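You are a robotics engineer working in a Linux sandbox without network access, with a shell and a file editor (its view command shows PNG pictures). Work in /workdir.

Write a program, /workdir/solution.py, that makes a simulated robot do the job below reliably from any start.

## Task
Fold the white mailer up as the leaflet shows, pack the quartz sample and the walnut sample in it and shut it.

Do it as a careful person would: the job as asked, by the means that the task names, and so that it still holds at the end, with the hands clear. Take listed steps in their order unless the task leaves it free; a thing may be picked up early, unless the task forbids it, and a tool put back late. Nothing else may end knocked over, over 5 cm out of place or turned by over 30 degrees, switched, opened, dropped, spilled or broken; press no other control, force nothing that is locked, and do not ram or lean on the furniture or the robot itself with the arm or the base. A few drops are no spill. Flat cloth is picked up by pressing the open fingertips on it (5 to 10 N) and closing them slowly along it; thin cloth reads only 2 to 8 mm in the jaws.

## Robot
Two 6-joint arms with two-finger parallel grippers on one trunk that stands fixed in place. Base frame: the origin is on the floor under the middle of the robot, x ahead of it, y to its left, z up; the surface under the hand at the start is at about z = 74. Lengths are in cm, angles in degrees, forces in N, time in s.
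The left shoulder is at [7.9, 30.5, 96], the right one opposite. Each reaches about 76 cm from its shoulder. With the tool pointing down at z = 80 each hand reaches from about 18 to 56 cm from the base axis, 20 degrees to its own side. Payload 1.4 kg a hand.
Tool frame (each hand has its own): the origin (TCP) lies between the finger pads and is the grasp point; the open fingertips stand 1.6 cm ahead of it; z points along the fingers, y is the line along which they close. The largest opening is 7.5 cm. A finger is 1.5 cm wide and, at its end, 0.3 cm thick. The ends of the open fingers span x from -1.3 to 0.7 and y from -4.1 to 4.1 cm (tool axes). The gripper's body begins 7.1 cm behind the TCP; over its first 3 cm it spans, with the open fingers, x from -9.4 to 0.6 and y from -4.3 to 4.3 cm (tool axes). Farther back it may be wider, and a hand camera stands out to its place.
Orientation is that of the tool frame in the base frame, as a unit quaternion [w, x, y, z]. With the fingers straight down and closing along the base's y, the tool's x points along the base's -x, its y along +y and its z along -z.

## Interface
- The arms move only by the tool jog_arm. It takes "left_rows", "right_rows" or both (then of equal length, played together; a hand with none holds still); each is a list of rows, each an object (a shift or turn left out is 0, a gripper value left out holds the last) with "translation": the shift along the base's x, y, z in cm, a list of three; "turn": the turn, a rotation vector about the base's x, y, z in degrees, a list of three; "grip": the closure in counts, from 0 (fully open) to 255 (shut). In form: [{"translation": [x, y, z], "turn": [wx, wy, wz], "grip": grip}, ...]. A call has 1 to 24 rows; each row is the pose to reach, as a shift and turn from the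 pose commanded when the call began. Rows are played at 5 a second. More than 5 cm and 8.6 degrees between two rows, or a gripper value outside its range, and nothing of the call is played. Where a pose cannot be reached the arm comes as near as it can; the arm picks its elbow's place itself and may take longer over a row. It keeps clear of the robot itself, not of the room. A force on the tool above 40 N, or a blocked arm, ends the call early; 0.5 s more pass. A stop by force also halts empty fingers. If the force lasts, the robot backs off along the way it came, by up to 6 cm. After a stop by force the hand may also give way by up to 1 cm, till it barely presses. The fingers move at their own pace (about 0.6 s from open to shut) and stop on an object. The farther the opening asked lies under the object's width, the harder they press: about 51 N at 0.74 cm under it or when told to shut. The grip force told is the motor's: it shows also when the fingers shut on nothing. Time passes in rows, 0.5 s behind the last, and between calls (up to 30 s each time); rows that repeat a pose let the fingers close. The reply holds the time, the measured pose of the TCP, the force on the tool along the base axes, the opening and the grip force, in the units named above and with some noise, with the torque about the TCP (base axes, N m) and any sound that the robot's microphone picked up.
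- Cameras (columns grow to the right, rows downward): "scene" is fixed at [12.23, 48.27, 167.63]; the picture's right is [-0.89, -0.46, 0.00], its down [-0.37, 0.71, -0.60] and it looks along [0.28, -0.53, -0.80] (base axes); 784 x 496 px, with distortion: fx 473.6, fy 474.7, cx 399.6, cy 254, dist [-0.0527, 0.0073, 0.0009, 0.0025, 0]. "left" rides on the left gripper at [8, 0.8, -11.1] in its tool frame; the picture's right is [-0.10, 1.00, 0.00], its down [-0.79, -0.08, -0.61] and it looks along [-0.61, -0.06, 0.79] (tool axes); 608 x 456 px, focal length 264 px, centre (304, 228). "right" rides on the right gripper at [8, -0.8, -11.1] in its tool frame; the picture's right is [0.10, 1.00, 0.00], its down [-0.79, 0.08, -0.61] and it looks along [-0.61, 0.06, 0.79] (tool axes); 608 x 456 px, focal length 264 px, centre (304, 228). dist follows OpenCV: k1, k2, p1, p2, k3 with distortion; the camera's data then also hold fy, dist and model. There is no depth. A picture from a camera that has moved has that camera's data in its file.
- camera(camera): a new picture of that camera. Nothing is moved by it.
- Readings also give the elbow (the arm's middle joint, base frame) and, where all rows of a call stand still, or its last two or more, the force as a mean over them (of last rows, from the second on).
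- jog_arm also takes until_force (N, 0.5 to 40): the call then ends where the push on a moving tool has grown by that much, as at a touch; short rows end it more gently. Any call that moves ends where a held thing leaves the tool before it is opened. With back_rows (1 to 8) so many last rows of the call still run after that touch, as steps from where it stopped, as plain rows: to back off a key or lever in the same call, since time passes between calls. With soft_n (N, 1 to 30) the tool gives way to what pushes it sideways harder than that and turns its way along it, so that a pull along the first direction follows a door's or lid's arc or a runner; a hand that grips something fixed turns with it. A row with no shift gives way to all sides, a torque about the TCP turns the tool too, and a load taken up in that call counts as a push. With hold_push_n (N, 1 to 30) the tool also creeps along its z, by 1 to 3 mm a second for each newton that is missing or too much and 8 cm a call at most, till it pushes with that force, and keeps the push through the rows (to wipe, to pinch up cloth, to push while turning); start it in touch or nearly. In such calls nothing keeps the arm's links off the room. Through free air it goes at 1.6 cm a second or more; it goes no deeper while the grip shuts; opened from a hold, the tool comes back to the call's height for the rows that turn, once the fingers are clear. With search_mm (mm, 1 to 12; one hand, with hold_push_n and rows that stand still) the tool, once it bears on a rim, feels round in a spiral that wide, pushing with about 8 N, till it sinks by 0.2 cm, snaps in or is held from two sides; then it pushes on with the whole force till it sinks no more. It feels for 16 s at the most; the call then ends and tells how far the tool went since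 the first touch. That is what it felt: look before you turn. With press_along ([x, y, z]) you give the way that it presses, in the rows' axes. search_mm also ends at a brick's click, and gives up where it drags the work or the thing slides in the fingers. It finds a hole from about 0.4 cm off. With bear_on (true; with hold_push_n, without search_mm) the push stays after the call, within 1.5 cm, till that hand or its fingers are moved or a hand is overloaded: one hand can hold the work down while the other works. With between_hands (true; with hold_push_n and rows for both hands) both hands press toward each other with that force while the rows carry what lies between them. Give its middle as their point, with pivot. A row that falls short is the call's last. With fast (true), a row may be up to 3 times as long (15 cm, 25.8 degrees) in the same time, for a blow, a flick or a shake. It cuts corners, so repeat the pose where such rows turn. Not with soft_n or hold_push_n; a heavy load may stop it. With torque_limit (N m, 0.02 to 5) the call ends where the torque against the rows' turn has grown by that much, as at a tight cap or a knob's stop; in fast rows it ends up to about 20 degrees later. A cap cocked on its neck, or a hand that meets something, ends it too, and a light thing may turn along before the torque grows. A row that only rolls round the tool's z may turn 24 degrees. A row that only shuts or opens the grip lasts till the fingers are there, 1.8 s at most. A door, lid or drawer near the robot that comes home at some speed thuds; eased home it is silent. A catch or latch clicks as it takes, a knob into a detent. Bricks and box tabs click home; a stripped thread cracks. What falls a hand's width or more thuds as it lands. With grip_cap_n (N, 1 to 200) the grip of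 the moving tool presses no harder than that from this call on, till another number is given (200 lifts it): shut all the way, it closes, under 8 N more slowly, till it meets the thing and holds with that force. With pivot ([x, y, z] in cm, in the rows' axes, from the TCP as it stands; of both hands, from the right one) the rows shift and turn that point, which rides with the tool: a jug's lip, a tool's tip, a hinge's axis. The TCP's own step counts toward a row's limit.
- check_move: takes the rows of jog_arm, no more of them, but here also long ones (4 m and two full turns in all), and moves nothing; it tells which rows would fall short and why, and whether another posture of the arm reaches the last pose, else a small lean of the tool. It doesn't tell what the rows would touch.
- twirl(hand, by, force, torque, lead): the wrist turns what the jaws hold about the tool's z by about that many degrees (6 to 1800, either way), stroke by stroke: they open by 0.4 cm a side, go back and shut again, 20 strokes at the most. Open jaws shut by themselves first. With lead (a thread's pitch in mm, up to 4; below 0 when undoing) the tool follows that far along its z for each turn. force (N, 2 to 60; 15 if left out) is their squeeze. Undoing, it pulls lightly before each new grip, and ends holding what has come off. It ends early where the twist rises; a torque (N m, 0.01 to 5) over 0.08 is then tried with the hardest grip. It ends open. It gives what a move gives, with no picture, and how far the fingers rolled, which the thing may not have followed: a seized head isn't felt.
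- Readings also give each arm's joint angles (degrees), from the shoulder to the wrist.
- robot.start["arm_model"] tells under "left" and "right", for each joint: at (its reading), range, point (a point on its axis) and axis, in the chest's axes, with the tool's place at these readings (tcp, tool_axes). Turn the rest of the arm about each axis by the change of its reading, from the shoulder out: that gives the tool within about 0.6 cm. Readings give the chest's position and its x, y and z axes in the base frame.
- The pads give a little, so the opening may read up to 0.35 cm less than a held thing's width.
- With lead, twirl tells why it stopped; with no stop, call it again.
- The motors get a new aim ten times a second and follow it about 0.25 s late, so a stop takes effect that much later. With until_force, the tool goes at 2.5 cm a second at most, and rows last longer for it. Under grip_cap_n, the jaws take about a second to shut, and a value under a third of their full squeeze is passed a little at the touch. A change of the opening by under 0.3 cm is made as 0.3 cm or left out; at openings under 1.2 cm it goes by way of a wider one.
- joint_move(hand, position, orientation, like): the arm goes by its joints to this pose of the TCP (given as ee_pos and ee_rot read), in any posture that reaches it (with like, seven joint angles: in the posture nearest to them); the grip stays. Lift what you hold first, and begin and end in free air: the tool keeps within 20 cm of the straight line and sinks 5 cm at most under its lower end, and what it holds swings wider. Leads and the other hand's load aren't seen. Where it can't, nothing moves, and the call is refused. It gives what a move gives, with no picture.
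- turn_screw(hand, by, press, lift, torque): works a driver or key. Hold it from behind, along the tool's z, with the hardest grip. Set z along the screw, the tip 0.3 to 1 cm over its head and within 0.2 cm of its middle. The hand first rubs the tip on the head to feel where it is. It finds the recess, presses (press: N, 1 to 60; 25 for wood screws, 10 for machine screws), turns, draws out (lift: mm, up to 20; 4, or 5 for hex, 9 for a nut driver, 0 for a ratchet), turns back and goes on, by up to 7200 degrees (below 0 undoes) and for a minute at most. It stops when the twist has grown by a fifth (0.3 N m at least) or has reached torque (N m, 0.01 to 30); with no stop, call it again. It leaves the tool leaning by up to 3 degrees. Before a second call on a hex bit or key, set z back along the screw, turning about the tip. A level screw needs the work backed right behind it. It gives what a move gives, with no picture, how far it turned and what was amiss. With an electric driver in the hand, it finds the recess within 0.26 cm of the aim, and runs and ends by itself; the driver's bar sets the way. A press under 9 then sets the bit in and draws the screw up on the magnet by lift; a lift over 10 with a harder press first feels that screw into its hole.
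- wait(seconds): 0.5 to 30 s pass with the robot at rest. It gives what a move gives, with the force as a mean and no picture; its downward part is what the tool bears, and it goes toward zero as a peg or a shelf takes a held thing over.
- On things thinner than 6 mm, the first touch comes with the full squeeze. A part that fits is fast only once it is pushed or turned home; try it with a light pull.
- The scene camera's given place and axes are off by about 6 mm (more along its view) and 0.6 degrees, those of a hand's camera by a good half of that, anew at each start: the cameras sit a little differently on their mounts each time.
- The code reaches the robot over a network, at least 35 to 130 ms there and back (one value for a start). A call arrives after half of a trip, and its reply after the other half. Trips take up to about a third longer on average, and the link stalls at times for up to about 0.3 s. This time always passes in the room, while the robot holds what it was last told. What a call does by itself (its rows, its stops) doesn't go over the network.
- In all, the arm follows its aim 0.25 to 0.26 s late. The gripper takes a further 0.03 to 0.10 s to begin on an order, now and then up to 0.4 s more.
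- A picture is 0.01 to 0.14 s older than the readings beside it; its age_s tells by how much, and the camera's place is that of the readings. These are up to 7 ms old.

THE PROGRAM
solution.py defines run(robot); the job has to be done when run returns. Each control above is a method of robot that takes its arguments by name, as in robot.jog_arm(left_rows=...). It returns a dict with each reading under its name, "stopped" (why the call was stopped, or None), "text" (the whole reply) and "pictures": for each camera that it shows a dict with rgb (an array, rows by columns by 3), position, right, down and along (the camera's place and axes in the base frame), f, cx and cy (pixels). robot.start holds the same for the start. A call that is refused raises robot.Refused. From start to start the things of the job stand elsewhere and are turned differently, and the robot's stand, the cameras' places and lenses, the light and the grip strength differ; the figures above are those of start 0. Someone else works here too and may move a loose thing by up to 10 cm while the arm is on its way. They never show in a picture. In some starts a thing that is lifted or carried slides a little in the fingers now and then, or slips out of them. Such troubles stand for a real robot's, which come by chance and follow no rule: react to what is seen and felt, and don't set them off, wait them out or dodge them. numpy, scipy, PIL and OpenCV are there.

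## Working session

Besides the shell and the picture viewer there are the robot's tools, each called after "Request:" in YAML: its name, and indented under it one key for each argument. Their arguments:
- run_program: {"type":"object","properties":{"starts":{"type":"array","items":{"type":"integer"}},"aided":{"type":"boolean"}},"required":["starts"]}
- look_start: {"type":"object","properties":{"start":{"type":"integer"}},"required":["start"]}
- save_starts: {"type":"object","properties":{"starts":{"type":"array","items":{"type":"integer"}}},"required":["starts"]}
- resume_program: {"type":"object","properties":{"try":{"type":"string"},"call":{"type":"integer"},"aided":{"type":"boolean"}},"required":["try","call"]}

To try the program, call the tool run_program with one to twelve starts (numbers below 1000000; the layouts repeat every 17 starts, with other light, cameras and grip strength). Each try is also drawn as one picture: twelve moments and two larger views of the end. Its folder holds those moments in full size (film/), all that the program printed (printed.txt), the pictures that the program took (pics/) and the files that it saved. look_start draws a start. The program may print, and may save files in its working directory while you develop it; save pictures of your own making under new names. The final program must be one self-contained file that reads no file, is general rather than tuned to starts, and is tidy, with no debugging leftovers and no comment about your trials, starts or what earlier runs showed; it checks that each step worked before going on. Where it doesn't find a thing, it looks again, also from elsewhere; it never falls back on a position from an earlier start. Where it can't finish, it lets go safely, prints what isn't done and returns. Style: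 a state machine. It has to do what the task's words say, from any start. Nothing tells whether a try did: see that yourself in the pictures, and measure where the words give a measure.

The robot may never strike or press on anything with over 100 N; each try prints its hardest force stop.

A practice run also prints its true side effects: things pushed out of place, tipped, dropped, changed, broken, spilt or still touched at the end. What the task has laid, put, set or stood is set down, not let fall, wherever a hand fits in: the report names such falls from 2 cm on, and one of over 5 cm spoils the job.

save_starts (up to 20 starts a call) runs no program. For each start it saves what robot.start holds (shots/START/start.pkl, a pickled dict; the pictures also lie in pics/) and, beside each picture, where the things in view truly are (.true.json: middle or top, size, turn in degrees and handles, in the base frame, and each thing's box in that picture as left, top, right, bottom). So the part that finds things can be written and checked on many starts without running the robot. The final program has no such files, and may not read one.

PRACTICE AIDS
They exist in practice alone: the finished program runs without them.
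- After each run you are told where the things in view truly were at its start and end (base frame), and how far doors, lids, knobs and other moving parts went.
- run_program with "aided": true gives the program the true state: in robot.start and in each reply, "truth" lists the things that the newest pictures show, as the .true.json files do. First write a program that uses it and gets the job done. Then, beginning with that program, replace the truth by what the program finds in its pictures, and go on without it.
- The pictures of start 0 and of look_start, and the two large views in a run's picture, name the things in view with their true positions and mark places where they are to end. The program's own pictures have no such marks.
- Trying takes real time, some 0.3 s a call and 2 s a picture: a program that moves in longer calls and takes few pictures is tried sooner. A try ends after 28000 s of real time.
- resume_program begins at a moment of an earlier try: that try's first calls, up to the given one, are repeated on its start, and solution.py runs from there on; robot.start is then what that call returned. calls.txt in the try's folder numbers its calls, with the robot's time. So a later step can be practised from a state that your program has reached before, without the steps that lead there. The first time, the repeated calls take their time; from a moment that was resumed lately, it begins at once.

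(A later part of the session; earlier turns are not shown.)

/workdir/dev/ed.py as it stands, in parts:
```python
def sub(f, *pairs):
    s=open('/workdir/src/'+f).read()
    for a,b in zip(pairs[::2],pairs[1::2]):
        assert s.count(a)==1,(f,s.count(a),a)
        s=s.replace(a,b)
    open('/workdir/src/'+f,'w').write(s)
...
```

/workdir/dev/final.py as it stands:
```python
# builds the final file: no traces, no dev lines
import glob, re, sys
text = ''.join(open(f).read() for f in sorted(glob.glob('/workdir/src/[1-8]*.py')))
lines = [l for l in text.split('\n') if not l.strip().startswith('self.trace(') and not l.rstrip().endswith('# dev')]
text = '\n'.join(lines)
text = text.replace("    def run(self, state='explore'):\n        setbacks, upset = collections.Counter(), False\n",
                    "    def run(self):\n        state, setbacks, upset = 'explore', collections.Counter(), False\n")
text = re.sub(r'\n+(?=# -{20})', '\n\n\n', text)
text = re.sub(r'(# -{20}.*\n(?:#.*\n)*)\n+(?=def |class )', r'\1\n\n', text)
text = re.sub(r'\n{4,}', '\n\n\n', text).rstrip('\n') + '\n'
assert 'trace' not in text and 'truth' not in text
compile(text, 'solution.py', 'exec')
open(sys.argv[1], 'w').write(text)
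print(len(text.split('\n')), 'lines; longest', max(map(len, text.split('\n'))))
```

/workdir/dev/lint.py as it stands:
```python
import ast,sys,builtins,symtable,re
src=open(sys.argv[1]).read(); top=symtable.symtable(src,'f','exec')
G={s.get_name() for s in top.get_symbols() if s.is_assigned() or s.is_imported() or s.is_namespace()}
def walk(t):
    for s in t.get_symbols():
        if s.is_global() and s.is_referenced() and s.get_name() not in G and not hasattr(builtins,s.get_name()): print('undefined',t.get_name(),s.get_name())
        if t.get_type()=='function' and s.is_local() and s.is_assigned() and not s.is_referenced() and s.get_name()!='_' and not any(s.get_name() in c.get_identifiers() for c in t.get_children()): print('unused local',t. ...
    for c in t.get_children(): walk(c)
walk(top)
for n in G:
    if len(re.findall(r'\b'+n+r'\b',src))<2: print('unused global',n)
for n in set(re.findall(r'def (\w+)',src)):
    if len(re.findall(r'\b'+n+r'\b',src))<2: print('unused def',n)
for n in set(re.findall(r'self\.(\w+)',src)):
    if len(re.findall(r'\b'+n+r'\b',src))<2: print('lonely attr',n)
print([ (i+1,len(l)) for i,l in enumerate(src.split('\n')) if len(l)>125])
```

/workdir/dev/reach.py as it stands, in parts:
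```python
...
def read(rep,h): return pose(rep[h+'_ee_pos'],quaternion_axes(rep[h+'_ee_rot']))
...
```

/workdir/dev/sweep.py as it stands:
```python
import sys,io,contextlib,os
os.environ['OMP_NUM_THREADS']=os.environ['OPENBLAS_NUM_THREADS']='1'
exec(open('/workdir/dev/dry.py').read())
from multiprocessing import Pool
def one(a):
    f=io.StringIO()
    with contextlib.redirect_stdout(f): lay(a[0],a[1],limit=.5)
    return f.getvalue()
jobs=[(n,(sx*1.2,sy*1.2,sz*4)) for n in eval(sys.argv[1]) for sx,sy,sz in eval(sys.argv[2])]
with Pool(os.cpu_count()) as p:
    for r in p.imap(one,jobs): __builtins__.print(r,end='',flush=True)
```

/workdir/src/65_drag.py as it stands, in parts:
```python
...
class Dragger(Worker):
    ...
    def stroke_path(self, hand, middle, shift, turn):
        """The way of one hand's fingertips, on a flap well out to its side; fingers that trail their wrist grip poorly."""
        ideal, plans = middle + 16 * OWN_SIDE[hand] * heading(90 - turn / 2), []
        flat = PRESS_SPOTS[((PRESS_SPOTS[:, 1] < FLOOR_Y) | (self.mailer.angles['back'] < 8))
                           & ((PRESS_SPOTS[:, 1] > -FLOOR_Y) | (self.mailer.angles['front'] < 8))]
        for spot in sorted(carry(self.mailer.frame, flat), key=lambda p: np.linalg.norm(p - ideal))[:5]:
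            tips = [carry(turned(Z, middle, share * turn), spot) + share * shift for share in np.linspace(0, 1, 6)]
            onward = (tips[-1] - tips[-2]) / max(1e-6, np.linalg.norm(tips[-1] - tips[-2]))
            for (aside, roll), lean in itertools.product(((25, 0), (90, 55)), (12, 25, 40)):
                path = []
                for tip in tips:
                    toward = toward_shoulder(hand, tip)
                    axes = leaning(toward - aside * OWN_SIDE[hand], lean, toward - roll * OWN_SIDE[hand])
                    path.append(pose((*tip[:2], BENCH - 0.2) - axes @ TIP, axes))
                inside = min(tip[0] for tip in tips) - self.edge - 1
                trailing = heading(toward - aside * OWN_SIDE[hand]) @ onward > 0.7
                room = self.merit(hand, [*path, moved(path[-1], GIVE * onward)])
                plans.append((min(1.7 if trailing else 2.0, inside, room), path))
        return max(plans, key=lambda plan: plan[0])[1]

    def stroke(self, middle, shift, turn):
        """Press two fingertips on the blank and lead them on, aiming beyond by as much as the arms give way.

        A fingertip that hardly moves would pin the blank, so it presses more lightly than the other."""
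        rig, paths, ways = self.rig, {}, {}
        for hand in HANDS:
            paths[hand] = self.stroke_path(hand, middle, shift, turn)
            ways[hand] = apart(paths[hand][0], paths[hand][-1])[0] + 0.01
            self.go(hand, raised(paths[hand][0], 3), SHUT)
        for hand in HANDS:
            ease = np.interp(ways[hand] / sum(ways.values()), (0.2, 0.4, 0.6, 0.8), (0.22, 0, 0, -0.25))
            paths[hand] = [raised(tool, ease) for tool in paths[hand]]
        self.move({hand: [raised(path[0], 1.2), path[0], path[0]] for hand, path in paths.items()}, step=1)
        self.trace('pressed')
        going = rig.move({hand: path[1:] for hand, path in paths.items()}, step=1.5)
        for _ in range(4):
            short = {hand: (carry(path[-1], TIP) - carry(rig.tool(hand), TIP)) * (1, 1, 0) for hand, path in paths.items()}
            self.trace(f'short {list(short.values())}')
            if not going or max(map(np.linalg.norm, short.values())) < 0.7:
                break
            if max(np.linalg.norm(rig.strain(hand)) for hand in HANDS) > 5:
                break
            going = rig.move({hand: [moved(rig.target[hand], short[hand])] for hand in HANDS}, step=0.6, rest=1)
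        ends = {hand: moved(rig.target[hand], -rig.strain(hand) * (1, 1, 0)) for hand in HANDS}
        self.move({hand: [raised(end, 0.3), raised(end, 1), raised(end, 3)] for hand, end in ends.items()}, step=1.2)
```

```bash
cd /workdir && python - <<'EOF'
exec(open('dev/ed.py').read())
sub('65_drag.py', '''            for (aside, roll), lean in itertools.product(((25, 0), (90, 55)), (12, 25, 40)):
''', '''            for lean, aside, roll in ((12, 25, 0), (25, 25, 0), (40, 25, 0), (12, 90, 55)):
''', '''(0.22, 0, 0, -0.25))''', '''(0.22, 0, 0, -0.08))''')
EOF
python dev/final.py /workdir/solution.py && python dev/lint.py solution.py | grep -v "unused local" | head; cp solution.py keep/final_v4.py; rm -rf keep/src_v4; cp -r src keep/src_v4; wc -l solution.py; diff keep/final_v3.py solution.py; awk 'length>125' solution.py | head; timeout 280 python dev/sweep.py "(1,2,10,7)" "[(1,1,-1)]" 2>&1 | cut -c1-200 | tail
```

```text
2139 lines; longest 125
[]
2138 solution.py
823a824
> SHORTFALL = re.compile(r'(\w+) hand out of reach.*?row (\d+).*?short by ([\d.]+) cm and ([\d.]+)')
918a920
>             commands[hand] = extra + commands[hand]
920c922
<             arguments[hand + '_rows'] = [self.as_row(hand, *aim) for aim in zip(extra + commands[hand], widths)]
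---
>             arguments[hand + '_rows'] = [self.as_row(hand, *aim) for aim in zip(commands[hand], widths)]
924c926
<         cut_short = bool(stopped) or any('reach' in key for key in self.reply)
---
>         shortfalls = SHORTFALL.findall(self.reply['text'])
927a930,931
>         if shortfalls:
>             self.fall_short(commands, shortfalls)
929c933
<             if 'now the measured one' in stopped or cut_short and hand in rows:
---
>             if 'now the measured one' in stopped or stopped and hand in rows:
935c939,950
<         return not cut_short
---
>         return not (stopped or shortfalls)
> 
>     def fall_short(self, commands, shortfalls):
>         """A row that is out of reach is the call's last: the commands stay there, less what a hand has missed it by."""
>         last = min(int(row) for _, row, _, _ in shortfalls)
>         misses = {hand: (float(distance), float(angle)) for hand, _, distance, angle in shortfalls}
>         for hand, rows in commands.items():
>             aim, reading = rows[min(last, len(rows)) - 1], self.reading(hand)
>             shares = np.minimum(1, misses.get(hand, (0, 0)) / np.maximum(apart(aim, reading), 1e-6))
>             shift, turn = (between(aim, reading, share) for share in shares)
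>             self.command[hand] = pose(shift[:3, 3], turn[:3, :3])
>             self.target[hand] = self.arm(hand).tool(solve_joints(SHOULDER[hand], self.command[hand]))
1018a1034
>         self.overbends = iter((2.5, 5.5, 8))
1434c1450
< CREEP = 1.15
---
> CREEP, GIVE = 1.15, 2.5
1442c1458,1460
<         goal = Mailer.lying(self.edge + 11.7, np.interp(self.edge, (21, 22, 32), (18, 14, 11)), 181)
---
>         inset, y, yaw = (np.interp(self.edge, (21, 22, 32), by_edge)
>                          for by_edge in ((12, 11.7, 11.7), (17, 14, 11), (177, 181, 181)))
>         goal = Mailer.lying(self.edge + inset, y, yaw)
1444c1462
<         for _ in range(12):
---
>         for slack in [0.5] * 2 + [1] * 10:
1451c1469
<             if abs(goal.centre[0] - self.mailer.centre[0]) < 1.1 and abs(shift[1]) < 2.5 and abs(turn) < 5:
---
>             if (np.abs([goal.centre[0] - self.mailer.centre[0], shift[1], turn]) < slack * np.array([1.1, 2.5, 5])).all():
1463c1481
<         """The way of one hand's fingertips, on a flap well out to its side."""
---
>         """The way of one hand's fingertips, on a flap well out to its side; fingers that trail their wrist grip poorly."""
1469c1487,1488
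<             for lean in (12, 25, 40):
---
>             onward = (tips[-1] - tips[-2]) / max(1e-6, np.linalg.norm(tips[-1] - tips[-2]))
>             for lean, aside, roll in ((12, 25, 0), (25, 25, 0), (40, 25, 0), (12, 90, 55)):
1473c1492
<                     axes = leaning(toward - 25 * OWN_SIDE[hand], lean, toward)
---
>                     axes = leaning(toward - aside * OWN_SIDE[hand], lean, toward - roll * OWN_SIDE[hand])
1476c1495,1497
<                 plans.append((min(2.0, inside, self.merit(hand, path)), path))
---
>                 trailing = heading(toward - aside * OWN_SIDE[hand]) @ onward > 0.7
>                 room = self.merit(hand, [*path, moved(path[-1], GIVE * onward)])
>                 plans.append((min(1.7 if trailing else 2.0, inside, room), path))
1480,1481c1501,1504
<         """Press two fingertips on the blank and lead them on, aiming beyond by as much as the arms give way."""
<         rig, paths = self.rig, {}
---
>         """Press two fingertips on the blank and lead them on, aiming beyond by as much as the arms give way.
> 
>         A fingertip that hardly moves would pin the blank, so it presses more lightly than the other."""
>         rig, paths, ways = self.rig, {}, {}
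1483a1507
>             ways[hand] = apart(paths[hand][0], paths[hand][-1])[0] + 0.01
1484a1509,1511
>         for hand in HANDS:
>             ease = np.interp(ways[hand] / sum(ways.values()), (0.2, 0.4, 0.6, 0.8), (0.22, 0, 0, -0.08))
>             paths[hand] = [raised(tool, ease) for tool in paths[hand]]
1997,1998c2024,2026
<         self.lead_tuck(jaws, [start, start, (52, 82, 4.2, 2.0), (52, 100, 4.2, 1.8), (50, 110, 4.2, 1.2), (52, 110, 4.2, 0),
<                               (60, 109, 3.7, 0), (68, 105, 3.2, 0.1)])
---
>         more = next(self.overbends, 5.5)
>         self.lead_tuck(jaws, [start, start, (52, 82, 4.2, 2.0), (52, 100, 4.2, 1.8), (50, 110 + more, 4.2, 1.2),
>                               (52, 110 + more, 4.2, 0), (60, 109 + more, 3.7, 0), (68, 105, 3.2, 0.1)])
# 1 edge 18.4 off (1.2, 1.2, -4): calls 584 pics 174 rows 3787 cpu 63 
# 2 edge 18.4 off (1.2, 1.2, -4): calls 582 pics 171 rows 3764 cpu 64 pack_samples/set_down rdeck=-0.1
# 10 edge 18.5 off (1.2, 1.2, -4): calls 576 pics 171 rows 3734 cpu 56 
# 7 edge 23.3 off (1.2, 1.2, -4): calls 572 pics 168 rows 3695 cpu 59 
```

Request:
run_program:
  starts: [510000,510001,510002,510004,510005,510006,510007,510010,510011,510012,510013,510014]
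  aided: false

```text
start 510000: the program ran to its end; ended at 1375 s after 624 calls; force stops 0; side effects: none; picture: runs/077_start510000/film.png
truly, at the start (base frame, cm): white mailer middle [48.6, -21.3, 74.1], turned -39.0 degrees; quartz sample middle [49.8, 19.7, 74.9], turned -124.0 degrees; white mailer inside top [48.8, -21.0, 74.3], turned -39.0 degrees; walnut sample middle [32.3, -52.7, 74.9], turned -122.0 degrees; white mailer left front ear middle [33.8, -20.5, 74.1], turned to -0.0 degrees (shut 90.0, open 0.0); white mailer front wall middle [43.0, -28.1, 74.1], turned to 0.0 degrees (shut 90.0, open 0.0); white mailer left outer wall middle [38.5, -13.1, 74.1], turned to -0.0 degrees (shut 90.0, open 0.0); white mailer left wall top middle [35.8, -10.9, 74.1], turned to 0.0 degrees (shut 90.0, open 0.0); white mailer left inner wall middle [33.1, -8.8, 74.1], turned to 0.0 degrees (shut 90.0, open 0.0); white mailer left back ear middle [44.7, -7.0, 74.1], turned to 0.0 degrees (shut 90.0, open 0.0); white mailer right front ear middle [52.4, -35.6, 74.1], turned to -0.0 degrees (shut 90.0, open 0.0); white mailer back wall middle [54.1, -14.5, 74.1], turned to -0.0 degrees (shut 90.0, open 0.0); white mailer right outer wall middle [58.7, -29.5, 74.1], turned to -0.0 degrees (shut 90.0, open 0.0); white mailer right wall top middle [61.4, -31.7, 74.1], turned to 0.0 degrees (shut 90.0, open 0.0); white mailer left lid wing middle [51.0, -0.8, 74.1], turned to 0.0 degrees (shut 90.0, open 0.0); white mailer right back ear middle [63.3, -22.2, 74.1], turned to 0.0 degrees (shut 90.0, open 0.0)
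truly, at the end (base frame, cm): white mailer front wall middle [38.1, 11.9, 77.3], turned to 89.5 degrees (shut 90.0, open 0.0); white mailer tuck flap middle [38.1, 11.6, 77.2], turned to 88.1 degrees (shut 90.0, open 0.0); white mailer right wall top middle [28.6, 6.3, 80.4], turned to 92.4 degrees (shut 90.0, open 0.0); white mailer right lid wing middle [29.6, 6.2, 77.9], turned to 95.6 degrees (shut 90.0, open 0.0); white mailer right outer wall middle [28.3, 6.3, 77.3], turned to 89.6 degrees (shut 90.0, open 0.0); white mailer right inner wall middle [29.0, 6.3, 77.3], turned to 86.9 degrees (shut 90.0, open 0.0); white mailer lid middle [38.1, 6.2, 80.2], turned to 91.5 degrees (shut 90.0, open 0.0)
truly, parts that move: white mailer left front ear turns from 90 (shut) to 0 (open) degrees: -0 at the start, -29.1 to 151 on the way, 89.5 at the end; white mailer front wall turns from 90 (shut) to 0 (open) degrees: 0 at the start, 0 to 148.9 on the way, 89.5 at the end; white mailer left outer wall turns from 90 (shut) to 0 (open) degrees: -0 at the start, -0.7 to 90.4 on the way, 89.6 at the end; white mailer left wall top turns from 90 (shut) to 0 (open) degrees: 0 at the start, 0 to 99.1 on the way, 90.8 at the end; white mailer left inner wall turns from 90 (shut) to 0 (open) degrees: 0 at the start, 0 to 108.6 on the way, 88.6 at the end; white mailer left back ear turns from 90 (shut) to 0 (open) degrees: 0 at the start, -44.5 to 154.2 on the way, 89.5 at the end; white mailer right front ear turns from 90 (shut) to 0 (open) degrees: -0 at the start, -29.1 to 146.3 on the way, 89.5 at the end; white mailer back wall turns from 90 (shut) to 0 (open) degrees: -0 at the start, -1 to 152.5 on the way, 90.9 at the end
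Done: the mailer is folded, packed and shut.

start 510001: the program ran to its end; ended at 1405 s after 670 calls; force stops 0; side effects: none; picture: runs/077_start510001/film.png
truly, at the start (base frame, cm): white mailer middle [41.5, -7.7, 74.1], turned -74.0 degrees; quartz sample middle [37.2, 21.2, 74.9], turned 24.0 degrees; white mailer inside top [41.9, -7.6, 74.3], turned -74.0 degrees; walnut sample middle [33.5, -48.5, 74.9], turned -23.0 degrees; white mailer left wall top middle [37.1, 8.2, 74.1], turned to 0.0 degrees (shut 90.0, open 0.0); white mailer left inner wall middle [36.2, 11.5, 74.1], turned to 0.0 degrees (shut 90.0, open 0.0); white mailer left outer wall middle [38.0, 4.8, 74.1], turned to -0.0 degrees (shut 90.0, open 0.0); white mailer left front ear middle [29.9, 1.5, 74.1], turned to -0.0 degrees (shut 90.0, open 0.0); white mailer right front ear middle [36.4, -21.6, 74.1], turned to -0.0 degrees (shut 90.0, open 0.0); white mailer left back ear middle [46.6, 6.2, 74.1], turned to 0.0 degrees (shut 90.0, open 0.0); white mailer front wall middle [33.1, -10.1, 74.1], turned to 0.0 degrees (shut 90.0, open 0.0); white mailer right outer wall middle [45.0, -20.2, 74.1], turned to -0.0 degrees (shut 90.0, open 0.0); white mailer right wall top middle [45.9, -23.6, 74.1], turned to 0.0 degrees (shut 90.0, open 0.0); white mailer right inner wall middle [46.9, -26.9, 74.1], turned to 0.0 degrees (shut 90.0, open 0.0); white mailer back wall middle [50.0, -5.3, 74.1], turned to -0.0 degrees (shut 90.0, open 0.0); white mailer left lid wing middle [55.4, 7.6, 74.1], turned to 0.0 degrees (shut 90.0, open 0.0)
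truly, at the end (base frame, cm): white mailer front wall middle [37.8, 12.8, 77.3], turned to 89.5 degrees (shut 90.0, open 0.0); white mailer tuck flap middle [37.8, 12.5, 77.2], turned to 88.1 degrees (shut 90.0, open 0.0); white mailer right wall top middle [28.2, 7.3, 80.4], turned to 91.8 degrees (shut 90.0, open 0.0); white mailer right lid wing middle [29.3, 7.1, 77.9], turned to 96.2 degrees (shut 90.0, open 0.0); white mailer right outer wall middle [27.9, 7.3, 77.3], turned to 89.6 degrees (shut 90.0, open 0.0); white mailer right inner wall middle [28.6, 7.3, 77.3], turned to 87.5 degrees (shut 90.0, open 0.0); white mailer lid middle [37.7, 7.1, 80.2], turned to 91.5 degrees (shut 90.0, open 0.0); mailer leaflet middle [68.9, -46.0, 87.3], turned -79.0 degrees; white mailer left wall top middle [47.2, 7.1, 80.5], turned to 89.8 degrees (shut 90.0, open 0.0)
truly, parts that move: white mailer left wall top turns from 90 (shut) to 0 (open) degrees: 0 at the start, 0 to 90 on the way, 89.8 at the end; white mailer left inner wall turns from 90 (shut) to 0 (open) degrees: 0 at the start, 0 to 105.4 on the way, 89.6 at the end; white mailer left outer wall turns from 90 (shut) to 0 (open) degrees: -0 at the start, -0.9 to 90.4 on the way, 89.6 at the end; white mailer left front ear turns from 90 (shut) to 0 (open) degrees: -0 at the start, -25.8 to 151.5 on the way, 89.5 at the end; white mailer right front ear turns from 90 (shut) to 0 (open) degrees: -0 at the start, -10.3 to 145.7 on the way, 89.5 at the end; white mailer left back ear turns from 90 (shut) to 0 (open) degrees: 0 at the start, -27.1 to 147.5 on the way, 89.5 at the end; white mailer front wall turns from 90 (shut) to 0 (open) degrees: 0 at the start, 0 to 147.5 on the way, 89.5 at the end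; white mailer right outer wall turns from 90 (shut) to 0 (open) degrees: -0 at the start, -8.6 to 90.4 on the way, 89.6 at the end
Done: the mailer is folded, packed and shut.

start 510002: the program ran to its end; ended at 1407 s after 662 calls; force stops 0; side effects: none; picture: runs/077_start510002/film.png
truly, at the start (base frame, cm): white mailer middle [53.5, 13.6, 74.1], turned 126.0 degrees; quartz sample middle [28.4, 30.8, 74.9], turned 176.0 degrees; white mailer inside top [53.2, 13.4, 74.3], turned 126.0 degrees; walnut sample middle [45.6, -16.4, 74.9], turned 115.0 degrees; white mailer right inner wall middle [41.7, 29.6, 74.1], turned to 0.0 degrees (shut 90.0, open 0.0); white mailer right back ear middle [39.5, 18.1, 74.1], turned to 0.0 degrees (shut 90.0, open 0.0); white mailer right wall top middle [43.8, 26.9, 74.1], turned to 0.0 degrees (shut 90.0, open 0.0); white mailer right lid wing middle [32.9, 12.1, 74.1], turned to 0.0 degrees (shut 90.0, open 0.0); white mailer right outer wall middle [45.8, 24.1, 74.1], turned to -0.0 degrees (shut 90.0, open 0.0); white mailer right front ear middle [53.4, 28.4, 74.1], turned to -0.0 degrees (shut 90.0, open 0.0); white mailer back wall middle [46.4, 8.4, 74.1], turned to -0.0 degrees (shut 90.0, open 0.0); white mailer lid middle [39.5, 3.2, 74.1], turned to -0.0 degrees (shut 90.0, open 0.0); white mailer tuck flap middle [32.8, -1.7, 74.1], turned to -0.0 degrees (shut 90.0, open 0.0); white mailer front wall middle [60.6, 18.8, 74.1], turned to 0.0 degrees (shut 90.0, open 0.0); mailer leaflet middle [68.8, -43.4, 87.3], turned -91.0 degrees; white mailer left lid wing middle [46.0, -5.7, 74.1], turned to 0.0 degrees (shut 90.0, open 0.0)
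truly, at the end (base frame, cm): white mailer front wall middle [38.1, 12.2, 77.3], turned to 89.5 degrees (shut 90.0, open 0.0); white mailer tuck flap middle [38.1, 11.9, 77.2], turned to 88.1 degrees (shut 90.0, open 0.0); white mailer right wall top middle [28.6, 6.5, 80.4], turned to 90.8 degrees (shut 90.0, open 0.0); white mailer right lid wing middle [29.6, 6.4, 77.9], turned to 95.1 degrees (shut 90.0, open 0.0); white mailer right outer wall middle [28.2, 6.5, 77.3], turned to 89.6 degrees (shut 90.0, open 0.0); white mailer right inner wall middle [28.9, 6.5, 77.3], turned to 88.5 degrees (shut 90.0, open 0.0); white mailer lid middle [38.1, 6.4, 80.2], turned to 91.5 degrees (shut 90.0, open 0.0); mailer leaflet middle [68.8, -43.4, 87.3], turned -91.0 degrees
truly, parts that move: white mailer right inner wall turns from 90 (shut) to 0 (open) degrees: 0 at the start, 0 to 105.1 on the way, 88.5 at the end; white mailer right back ear turns from 90 (shut) to 0 (open) degrees: 0 at the start, -41.4 to 148.2 on the way, 89.5 at the end; white mailer right wall top turns from 90 (shut) to 0 (open) degrees: 0 at the start, 0 to 99.3 on the way, 90.8 at the end; white mailer right lid wing turns from 90 (shut) to 0 (open) degrees: 0 at the start, 0 to 161.4 on the way, 95.1 at the end; white mailer right outer wall turns from 90 (shut) to 0 (open) degrees: -0 at the start, -8.8 to 90.4 on the way, 89.6 at the end; white mailer right front ear turns from 90 (shut) to 0 (open) degrees: -0 at the start, -28.5 to 147.2 on the way, 89.5 at the end; white mailer back wall turns from 90 (shut) to 0 (open) degrees: -0 at the start, -0.4 to 151.7 on the way, 90.9 at the end; white mailer lid turns from 90 (shut) to 0 (open) degrees: -0 at the start, -3.4 to 91.5 on the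 way, 91.5 at the end
Setback while trying to shut the lid: the lid does not stay shut.
Setback while trying to shut the lid: the lid does not stay shut.
Done: the mailer is folded, packed and shut.

start 510004: the program ran to its end; ended at 1365 s after 642 calls; force stops 0; side effects: none; picture: runs/077_start510004/film.png
truly, at the start (base frame, cm): white mailer middle [48.4, -5.3, 74.1], turned 31.0 degrees; quartz sample middle [44.7, 41.6, 74.9], turned -149.0 degrees; white mailer inside top [48.2, -4.9, 74.3], turned 31.0 degrees; walnut sample middle [47.5, -38.9, 74.9], turned -168.0 degrees; white mailer left inner wall middle [31.4, -15.6, 74.1], turned to -0.0 degrees (shut 90.0, open 0.0); white mailer left wall top middle [34.3, -13.8, 74.1], turned to -0.0 degrees (shut 90.0, open 0.0); white mailer tuck flap middle [35.1, 16.7, 74.1], turned to -0.0 degrees (shut 90.0, open 0.0); white mailer left lid wing middle [29.9, 4.0, 74.1], turned to 0.0 degrees (shut 90.0, open 0.0); white mailer left outer wall middle [37.3, -12.0, 74.1], turned to -0.0 degrees (shut 90.0, open 0.0); white mailer lid middle [39.4, 9.6, 74.1], turned to -0.0 degrees (shut 90.0, open 0.0); white mailer left back ear middle [33.7, -4.1, 74.1], turned to 0.0 degrees (shut 90.0, open 0.0); white mailer left front ear middle [42.7, -18.9, 74.1], turned to -0.0 degrees (shut 90.0, open 0.0); white mailer back wall middle [43.9, 2.3, 74.1], turned to -0.0 degrees (shut 90.0, open 0.0); white mailer right lid wing middle [48.8, 15.4, 74.1], turned to 0.0 degrees (shut 90.0, open 0.0); white mailer right back ear middle [54.2, 8.4, 74.1], turned to 0.0 degrees (shut 90.0, open 0.0); white mailer front wall middle [53.0, -12.8, 74.1], turned to 0.0 degrees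 (shut 90.0, open 0.0)
truly, at the end (base frame, cm): white mailer front wall middle [41.9, 11.7, 77.3], turned to 89.5 degrees (shut 90.0, open 0.0); white mailer tuck flap middle [41.9, 11.4, 77.2], turned to 88.1 degrees (shut 90.0, open 0.0); white mailer right wall top middle [32.4, 6.0, 80.4], turned to 91.8 degrees (shut 90.0, open 0.0); white mailer right outer wall middle [32.0, 6.0, 77.3], turned to 89.6 degrees (shut 90.0, open 0.0); white mailer right lid wing middle [33.4, 5.9, 77.9], turned to 94.7 degrees (shut 90.0, open 0.0); white mailer right inner wall middle [32.8, 6.0, 77.3], turned to 87.5 degrees (shut 90.0, open 0.0); white mailer lid middle [41.9, 5.9, 80.2], turned to 91.5 degrees (shut 90.0, open 0.0)
truly, parts that move: white mailer left inner wall turns from 90 (shut) to 0 (open) degrees: -0 at the start, -0 to 106.1 on the way, 90 at the end; white mailer left wall top turns from 90 (shut) to 0 (open) degrees: -0 at the start, -0 to 89.7 on the way, 89.4 at the end; white mailer tuck flap turns from 90 (shut) to 0 (open) degrees: -0 at the start, -0 to 115.6 on the way, 88.1 at the end; white mailer left lid wing turns from 90 (shut) to 0 (open) degrees: 0 at the start, 0 to 160.4 on the way, 94.5 at the end; white mailer left outer wall turns from 90 (shut) to 0 (open) degrees: -0 at the start, -1 to 90.4 on the way, 89.6 at the end; white mailer lid turns from 90 (shut) to 0 (open) degrees: -0 at the start, -3.5 to 91.5 on the way, 91.5 at the end; white mailer left back ear turns from 90 (shut) to 0 (open) degrees: 0 at the start, -26.8 to 154.3 on the way, 89.5 at the end; white mailer left front ear turns from 90 (shut) to 0 (open) degrees: -0 at the start, -25.6 to 150.2 on the way, 89.5 at the end
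Done: the mailer is folded, packed and shut.

start 510005: the program ran to its end; ended at 1372 s after 636 calls; force stops 0; side effects: none; picture: runs/077_start510005/film.png
truly, at the start (base frame, cm): white mailer middle [39.0, -6.7, 74.1], turned -72.0 degrees; quartz sample middle [59.3, 19.0, 74.9], turned -28.0 degrees; white mailer inside top [39.4, -6.6, 74.3], turned -72.0 degrees; walnut sample middle [54.1, -29.7, 74.9], turned -100.0 degrees; white mailer left inner wall middle [32.9, 12.3, 74.1], turned to 0.0 degrees (shut 90.0, open 0.0); white mailer right front ear middle [34.4, -20.8, 74.1], turned to -0.0 degrees (shut 90.0, open 0.0); white mailer right inner wall middle [45.1, -25.7, 74.1], turned to 0.0 degrees (shut 90.0, open 0.0); white mailer left wall top middle [34.0, 9.0, 74.1], turned to 0.0 degrees (shut 90.0, open 0.0); white mailer right wall top middle [44.0, -22.4, 74.1], turned to 0.0 degrees (shut 90.0, open 0.0); white mailer right outer wall middle [43.0, -19.1, 74.1], turned to -0.0 degrees (shut 90.0, open 0.0); white mailer left outer wall middle [35.0, 5.7, 74.1], turned to -0.0 degrees (shut 90.0, open 0.0); white mailer left back ear middle [43.6, 7.4, 74.1], turned to 0.0 degrees (shut 90.0, open 0.0)
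truly, at the end (base frame, cm): white mailer front wall middle [37.6, 12.6, 77.3], turned to 89.5 degrees (shut 90.0, open 0.0); white mailer tuck flap middle [37.6, 12.3, 77.2], turned to 88.1 degrees (shut 90.0, open 0.0); white mailer right wall top middle [28.0, 7.0, 80.4], turned to 92.4 degrees (shut 90.0, open 0.0); white mailer right lid wing middle [29.0, 6.9, 77.9], turned to 93.7 degrees (shut 90.0, open 0.0); white mailer right outer wall middle [27.7, 7.0, 77.3], turned to 89.6 degrees (shut 90.0, open 0.0); white mailer right inner wall middle [28.4, 7.0, 77.3], turned to 86.9 degrees (shut 90.0, open 0.0); white mailer lid middle [37.6, 6.8, 80.2], turned to 91.5 degrees (shut 90.0, open 0.0); white mailer left wall top middle [47.1, 6.8, 80.5], turned to 85.8 degrees (shut 90.0, open 0.0)
truly, parts that move: white mailer left inner wall turns from 90 (shut) to 0 (open) degrees: 0 at the start, 0 to 109.7 on the way, 93.5 at the end; white mailer right front ear turns from 90 (shut) to 0 (open) degrees: -0 at the start, -25.8 to 149.2 on the way, 89.5 at the end; white mailer right inner wall turns from 90 (shut) to 0 (open) degrees: 0 at the start, 0 to 110.7 on the way, 86.9 at the end; white mailer left wall top turns from 90 (shut) to 0 (open) degrees: 0 at the start, 0 to 99.2 on the way, 85.8 at the end; white mailer right wall top turns from 90 (shut) to 0 (open) degrees: 0 at the start, 0 to 99.4 on the way, 92.4 at the end; white mailer right outer wall turns from 90 (shut) to 0 (open) degrees: -0 at the start, -9 to 90.4 on the way, 89.6 at the end; white mailer left outer wall turns from 90 (shut) to 0 (open) degrees: -0 at the start, -0.8 to 90.4 on the way, 89.6 at the end; white mailer left back ear turns from 90 (shut) to 0 (open) degrees: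 0 at the start, -40.7 to 154.3 on the way, 89.5 at the end
Done: the mailer is folded, packed and shut.

start 510006: the program ran to its end; ended at 1286 s after 598 calls; force stops 0; side effects: none; picture: runs/077_start510006/film.png
truly, at the start (base frame, cm): white mailer middle [40.3, -5.1, 74.1], turned -121.0 degrees; quartz sample middle [36.6, 18.6, 74.9], turned -48.0 degrees; white mailer inside top [40.6, -5.3, 74.3], turned -121.0 degrees; walnut sample middle [50.0, -51.8, 74.9], turned 62.0 degrees; white mailer front wall middle [32.8, -0.5, 74.1], turned to 0.0 degrees (shut 90.0, open 0.0); white mailer left front ear middle [39.1, 9.6, 74.1], turned to -0.0 degrees (shut 90.0, open 0.0); white mailer right front ear middle [26.6, -10.8, 74.1], turned to -0.0 degrees (shut 90.0, open 0.0); white mailer left outer wall middle [47.0, 6.0, 74.1], turned to -0.0 degrees (shut 90.0, open 0.0); white mailer left wall top middle [48.8, 9.0, 74.1], turned to 0.0 degrees (shut 90.0, open 0.0); white mailer right outer wall middle [33.5, -16.2, 74.1], turned to -0.0 degrees (shut 90.0, open 0.0); white mailer left inner wall middle [50.6, 11.9, 74.1], turned to 0.0 degrees (shut 90.0, open 0.0); white mailer right wall top middle [31.7, -19.2, 74.1], turned to 0.0 degrees (shut 90.0, open 0.0); white mailer back wall middle [47.8, -9.7, 74.1], turned to -0.0 degrees (shut 90.0, open 0.0); white mailer left back ear middle [53.9, 0.6, 74.1], turned to 0.0 degrees (shut 90.0, open 0.0); white mailer right inner wall middle [29.9, -22.1, 74.1], turned to 0.0 degrees (shut 90.0, open 0.0); white mailer right back ear middle [41.4, -19.9, 74.1], turned to 0.0 degrees (shut 90.0, open 0.0)
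truly, at the end (base frame, cm): white mailer front wall middle [38.2, 11.9, 77.3], turned to 89.5 degrees (shut 90.0, open 0.0); white mailer tuck flap middle [38.2, 11.6, 77.2], turned to 88.1 degrees (shut 90.0, open 0.0); white mailer right wall top middle [28.7, 6.2, 80.5], turned to 89.1 degrees (shut 90.0, open 0.0); white mailer right outer wall middle [28.4, 6.2, 77.3], turned to 89.6 degrees (shut 90.0, open 0.0); white mailer right inner wall middle [29.1, 6.2, 77.4], turned to 90.3 degrees (shut 90.0, open 0.0); white mailer lid middle [38.3, 6.2, 80.2], turned to 91.4 degrees (shut 90.0, open 0.0)
truly, parts that move: white mailer front wall turns from 90 (shut) to 0 (open) degrees: 0 at the start, 0 to 148.6 on the way, 89.5 at the end; white mailer left front ear turns from 90 (shut) to 0 (open) degrees: -0 at the start, -27.9 to 151.8 on the way, 89.5 at the end; white mailer right front ear turns from 90 (shut) to 0 (open) degrees: -0 at the start, -27.9 to 144.4 on the way, 89.5 at the end; white mailer left outer wall turns from 90 (shut) to 0 (open) degrees: -0 at the start, -0.9 to 90.4 on the way, 89.6 at the end; white mailer left wall top turns from 90 (shut) to 0 (open) degrees: 0 at the start, 0 to 99.4 on the way, 91.4 at the end; white mailer right outer wall turns from 90 (shut) to 0 (open) degrees: -0 at the start, -8.6 to 90.4 on the way, 89.6 at the end; white mailer left inner wall turns from 90 (shut) to 0 (open) degrees: 0 at the start, 0 to 107.9 on the way, 88 at the end; white mailer right wall top turns from 90 (shut) to 0 (open) degrees: 0 at the start, 0 to 89.2 on the way, 89.1 at the end
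Done: the mailer is folded, packed and shut.

start 510007: the program ran to its end; ended at 1366 s after 640 calls; force stops 1, the hardest at 42 N; side effects: none; picture: runs/077_start510007/film.png
truly, at the start (base frame, cm): white mailer middle [42.5, -5.8, 74.1], turned 162.0 degrees; quartz sample middle [38.4, 25.5, 74.9], turned 172.0 degrees; white mailer inside top [42.4, -6.2, 74.3], turned 162.0 degrees; walnut sample middle [49.9, -42.0, 74.9], turned -8.0 degrees; white mailer right inner wall middle [23.6, 0.5, 74.1], turned to -0.0 degrees (shut 90.0, open 0.0); white mailer right wall top middle [26.9, -0.6, 74.1], turned to -0.0 degrees (shut 90.0, open 0.0); white mailer right front ear middle [33.9, 6.2, 74.1], turned to -0.0 degrees (shut 90.0, open 0.0); white mailer right outer wall middle [30.2, -1.7, 74.1], turned to -0.0 degrees (shut 90.0, open 0.0); white mailer right lid wing middle [26.5, -18.9, 74.1], turned to 0.0 degrees (shut 90.0, open 0.0); white mailer right back ear middle [28.4, -10.3, 74.1], turned to 0.0 degrees (shut 90.0, open 0.0); white mailer lid middle [37.0, -22.4, 74.1], turned to -0.0 degrees (shut 90.0, open 0.0); white mailer back wall middle [39.7, -14.2, 74.1], turned to -0.0 degrees (shut 90.0, open 0.0); white mailer tuck flap middle [34.4, -30.2, 74.1], turned to -0.0 degrees (shut 90.0, open 0.0); white mailer front wall middle [45.3, 2.5, 74.1], turned to 0.0 degrees (shut 90.0, open 0.0); white mailer left lid wing middle [47.4, -25.9, 74.1], turned to 0.0 degrees (shut 90.0, open 0.0); white mailer left back ear middle [51.1, -17.9, 74.1], turned to 0.0 degrees (shut 90.0, open 0.0)
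truly, at the end (base frame, cm): white mailer front wall middle [37.7, 11.7, 77.3], turned to 89.5 degrees (shut 90.0, open 0.0); white mailer tuck flap middle [37.7, 11.4, 77.2], turned to 88.1 degrees (shut 90.0, open 0.0); white mailer right wall top middle [28.3, 5.9, 80.4], turned to 92.5 degrees (shut 90.0, open 0.0); white mailer right outer wall middle [27.9, 5.9, 77.3], turned to 89.6 degrees (shut 90.0, open 0.0); white mailer right inner wall middle [28.6, 5.9, 77.3], turned to 86.9 degrees (shut 90.0, open 0.0); white mailer lid middle [37.8, 6.0, 80.2], turned to 91.5 degrees (shut 90.0, open 0.0)
truly, parts that move: white mailer right inner wall turns from 90 (shut) to 0 (open) degrees: -0 at the start, -0 to 99.1 on the way, 86.9 at the end; white mailer right wall top turns from 90 (shut) to 0 (open) degrees: -0 at the start, -0 to 99.4 on the way, 92.5 at the end; white mailer right front ear turns from 90 (shut) to 0 (open) degrees: -0 at the start, -27.9 to 144.5 on the way, 89.5 at the end; white mailer right outer wall turns from 90 (shut) to 0 (open) degrees: -0 at the start, -10.4 to 90.4 on the way, 89.6 at the end; white mailer right lid wing turns from 90 (shut) to 0 (open) degrees: 0 at the start, 0 to 158.6 on the way, 93.3 at the end; white mailer right back ear turns from 90 (shut) to 0 (open) degrees: 0 at the start, -32.5 to 151.1 on the way, 89.5 at the end; white mailer lid turns from 90 (shut) to 0 (open) degrees: -0 at the start, -3.6 to 91.5 on the way, 91.5 at the end; white mailer back wall turns from 90 (shut) to 0 (open) degrees: -0 at the start, -1.1 to 149.4 on the way, 90.9 at the end
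Setback while trying to pack the samples: a move was cut short.
Done: the mailer is folded, packed and shut.

start 510010: the program ran to its end; ended at 1303 s after 599 calls; force stops 0; side effects: none; picture: runs/077_start510010/film.png
truly, at the start (base frame, cm): white mailer middle [31.3, -10.9, 74.1], turned -129.0 degrees; quartz sample middle [33.0, 28.2, 74.9], turned 170.0 degrees; white mailer inside top [31.7, -11.1, 74.3], turned -129.0 degrees; walnut sample middle [26.2, -50.2, 74.9], turned -145.0 degrees; white mailer right back ear middle [30.5, -25.7, 74.1], turned to 0.0 degrees (shut 90.0, open 0.0); white mailer right outer wall middle [23.1, -21.0, 74.1], turned to -0.0 degrees (shut 90.0, open 0.0); white mailer right wall top middle [20.9, -23.7, 74.1], turned to 0.0 degrees (shut 90.0, open 0.0); white mailer right lid wing middle [37.9, -30.5, 74.1], turned to 0.0 degrees (shut 90.0, open 0.0); white mailer right inner wall middle [18.8, -26.3, 74.1], turned to 0.0 degrees (shut 90.0, open 0.0); white mailer back wall middle [38.2, -16.5, 74.1], turned to -0.0 degrees (shut 90.0, open 0.0); white mailer lid middle [44.9, -21.9, 74.1], turned to -0.0 degrees (shut 90.0, open 0.0); white mailer right front ear middle [17.0, -14.7, 74.1], turned to -0.0 degrees (shut 90.0, open 0.0); white mailer front wall middle [24.5, -5.3, 74.1], turned to 0.0 degrees (shut 90.0, open 0.0); white mailer tuck flap middle [51.3, -27.1, 74.1], turned to -0.0 degrees (shut 90.0, open 0.0); white mailer left back ear middle [45.6, -7.1, 74.1], turned to 0.0 degrees (shut 90.0, open 0.0); white mailer left lid wing middle [51.9, -13.4, 74.1], turned to 0.0 degrees (shut 90.0, open 0.0)
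truly, at the end (base frame, cm): white mailer front wall middle [37.9, 11.7, 77.3], turned to 89.5 degrees (shut 90.0, open 0.0); white mailer tuck flap middle [37.9, 11.4, 77.2], turned to 88.1 degrees (shut 90.0, open 0.0); white mailer right wall top middle [28.3, 6.1, 80.5], turned to 89.7 degrees (shut 90.0, open 0.0); white mailer right lid wing middle [29.3, 5.9, 77.9], turned to 94.4 degrees (shut 90.0, open 0.0); white mailer right outer wall middle [28.0, 6.1, 77.3], turned to 89.6 degrees (shut 90.0, open 0.0); white mailer right inner wall middle [28.7, 6.0, 77.4], turned to 89.7 degrees (shut 90.0, open 0.0); white mailer lid middle [37.8, 5.9, 80.2], turned to 91.4 degrees (shut 90.0, open 0.0); mailer leaflet middle [69.3, -50.8, 87.3], turned -103.0 degrees
truly, parts that move: white mailer right back ear turns from 90 (shut) to 0 (open) degrees: 0 at the start, -38.9 to 149.1 on the way, 89.5 at the end; white mailer right outer wall turns from 90 (shut) to 0 (open) degrees: -0 at the start, -8.4 to 90.4 on the way, 89.6 at the end; white mailer right wall top turns from 90 (shut) to 0 (open) degrees: 0 at the start, 0 to 99.4 on the way, 89.7 at the end; white mailer right lid wing turns from 90 (shut) to 0 (open) degrees: 0 at the start, 0 to 160.3 on the way, 94.4 at the end; white mailer right inner wall turns from 90 (shut) to 0 (open) degrees: 0 at the start, 0 to 104.2 on the way, 89.7 at the end; white mailer back wall turns from 90 (shut) to 0 (open) degrees: -0 at the start, -1 to 151 on the way, 90.9 at the end; white mailer lid turns from 90 (shut) to 0 (open) degrees: -0 at the start, -3.6 to 91.5 on the way, 91.4 at the end; white mailer right front ear turns from 90 (shut) to 0 (open) degrees: -0 at the start, -11.8 to 146.7 on the way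, 89.5 at the end
Done: the mailer is folded, packed and shut.

start 510011: the program ran to its end; ended at 1260 s after 598 calls; force stops 0; side effects: none; picture: runs/077_start510011/film.png
truly, at the start (base frame, cm): white mailer middle [38.2, -2.2, 74.1], turned -173.0 degrees; quartz sample middle [35.7, 31.2, 74.9], turned -27.0 degrees; white mailer inside top [38.2, -2.6, 74.3], turned -173.0 degrees; walnut sample middle [42.3, -41.6, 74.9], turned 35.0 degrees; white mailer front wall middle [37.1, 6.5, 74.1], turned to 0.0 degrees (shut 90.0, open 0.0); white mailer right front ear middle [25.2, 4.9, 74.1], turned to -0.0 degrees (shut 90.0, open 0.0); white mailer right back ear middle [27.3, -12.3, 74.1], turned to 0.0 degrees (shut 90.0, open 0.0); white mailer right outer wall middle [25.3, -3.8, 74.1], turned to -0.0 degrees (shut 90.0, open 0.0); white mailer right lid wing middle [29.3, -20.9, 74.1], turned to 0.0 degrees (shut 90.0, open 0.0); white mailer back wall middle [39.2, -11.0, 74.1], turned to -0.0 degrees (shut 90.0, open 0.0); white mailer right wall top middle [21.8, -4.2, 74.1], turned to -0.0 degrees (shut 90.0, open 0.0); white mailer left front ear middle [49.0, 7.8, 74.1], turned to -0.0 degrees (shut 90.0, open 0.0); white mailer lid middle [40.3, -19.6, 74.1], turned to -0.0 degrees (shut 90.0, open 0.0); white mailer right inner wall middle [18.4, -4.6, 74.1], turned to -0.0 degrees (shut 90.0, open 0.0); white mailer tuck flap middle [41.2, -27.8, 74.1], turned to -0.0 degrees (shut 90.0, open 0.0); white mailer left outer wall middle [51.1, -0.7, 74.1], turned to -0.0 degrees (shut 90.0, open 0.0)
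truly, at the end (base frame, cm): white mailer front wall middle [37.2, 11.7, 77.3], turned to 89.5 degrees (shut 90.0, open 0.0); white mailer tuck flap middle [37.2, 11.4, 77.2], turned to 88.1 degrees (shut 90.0, open 0.0); white mailer right wall top middle [27.8, 6.0, 80.4], turned to 92.8 degrees (shut 90.0, open 0.0); white mailer right lid wing middle [28.8, 5.9, 77.9], turned to 94.0 degrees (shut 90.0, open 0.0); white mailer right outer wall middle [27.4, 6.0, 77.3], turned to 89.6 degrees (shut 90.0, open 0.0); white mailer right inner wall middle [28.2, 6.0, 77.3], turned to 86.6 degrees (shut 90.0, open 0.0); white mailer lid middle [37.3, 6.0, 80.2], turned to 91.4 degrees (shut 90.0, open 0.0)
truly, parts that move: white mailer front wall turns from 90 (shut) to 0 (open) degrees: 0 at the start, -0.1 to 149.1 on the way, 89.5 at the end; white mailer right front ear turns from 90 (shut) to 0 (open) degrees: -0 at the start, -30 to 147.6 on the way, 89.5 at the end; white mailer right back ear turns from 90 (shut) to 0 (open) degrees: 0 at the start, -11.4 to 149.4 on the way, 89.5 at the end; white mailer right outer wall turns from 90 (shut) to 0 (open) degrees: -0 at the start, -8.5 to 90.4 on the way, 89.6 at the end; white mailer right lid wing turns from 90 (shut) to 0 (open) degrees: 0 at the start, 0 to 159.7 on the way, 94 at the end; white mailer back wall turns from 90 (shut) to 0 (open) degrees: -0 at the start, -0.5 to 147.9 on the way, 90.9 at the end; white mailer right wall top turns from 90 (shut) to 0 (open) degrees: -0 at the start, -0.1 to 99.3 on the way, 92.8 at the end; white mailer left front ear turns from 90 (shut) to 0 (open) degrees: -0 at the start, -30 to 152.4 on the way, 89.5 at the end
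Done: the mailer is folded, packed and shut.

start 510012: the program ran to its end; ended at 1735 s after 795 calls; force stops 0; side effects: none; picture: runs/077_start510012/film.png
truly, at the start (base frame, cm): white mailer middle [38.3, -0.4, 74.1], turned -58.0 degrees; quartz sample middle [57.8, 34.8, 74.9], turned -142.0 degrees; white mailer inside top [38.6, -0.2, 74.3], turned -58.0 degrees; walnut sample middle [37.7, -33.0, 74.9], turned -42.0 degrees; white mailer left back ear middle [39.3, 14.4, 74.1], turned to 0.0 degrees (shut 90.0, open 0.0); white mailer left wall top middle [29.6, 13.6, 74.1], turned to 0.0 degrees (shut 90.0, open 0.0); white mailer right front ear middle [37.3, -15.2, 74.1], turned to -0.0 degrees (shut 90.0, open 0.0); white mailer left outer wall middle [31.4, 10.6, 74.1], turned to -0.0 degrees (shut 90.0, open 0.0); white mailer front wall middle [30.9, -5.0, 74.1], turned to 0.0 degrees (shut 90.0, open 0.0); white mailer left inner wall middle [27.8, 16.5, 74.1], turned to 0.0 degrees (shut 90.0, open 0.0); white mailer left lid wing middle [47.3, 18.2, 74.1], turned to 0.0 degrees (shut 90.0, open 0.0); white mailer right outer wall middle [45.2, -11.4, 74.1], turned to -0.0 degrees (shut 90.0, open 0.0); white mailer left front ear middle [24.6, 5.2, 74.1], turned to -0.0 degrees (shut 90.0, open 0.0); white mailer right wall top middle [47.0, -14.4, 74.1], turned to 0.0 degrees (shut 90.0, open 0.0); white mailer back wall middle [45.8, 4.2, 74.1], turned to -0.0 degrees (shut 90.0, open 0.0); white mailer right inner wall middle [48.8, -17.3, 74.1], turned to 0.0 degrees (shut 90.0, open 0.0)
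truly, at the end (base frame, cm): white mailer front wall middle [37.5, 12.6, 77.3], turned to 89.5 degrees (shut 90.0, open 0.0); white mailer tuck flap middle [37.5, 12.3, 77.2], turned to 88.1 degrees (shut 90.0, open 0.0); white mailer right wall top middle [28.2, 6.6, 80.4], turned to 93.5 degrees (shut 90.0, open 0.0); white mailer right outer wall middle [27.8, 6.6, 77.3], turned to 89.6 degrees (shut 90.0, open 0.0); white mailer right inner wall middle [28.6, 6.6, 77.3], turned to 85.8 degrees (shut 90.0, open 0.0); white mailer lid middle [37.7, 6.9, 80.2], turned to 91.5 degrees (shut 90.0, open 0.0); white mailer left wall top middle [47.2, 7.2, 80.4], turned to 92.1 degrees (shut 90.0, open 0.0)
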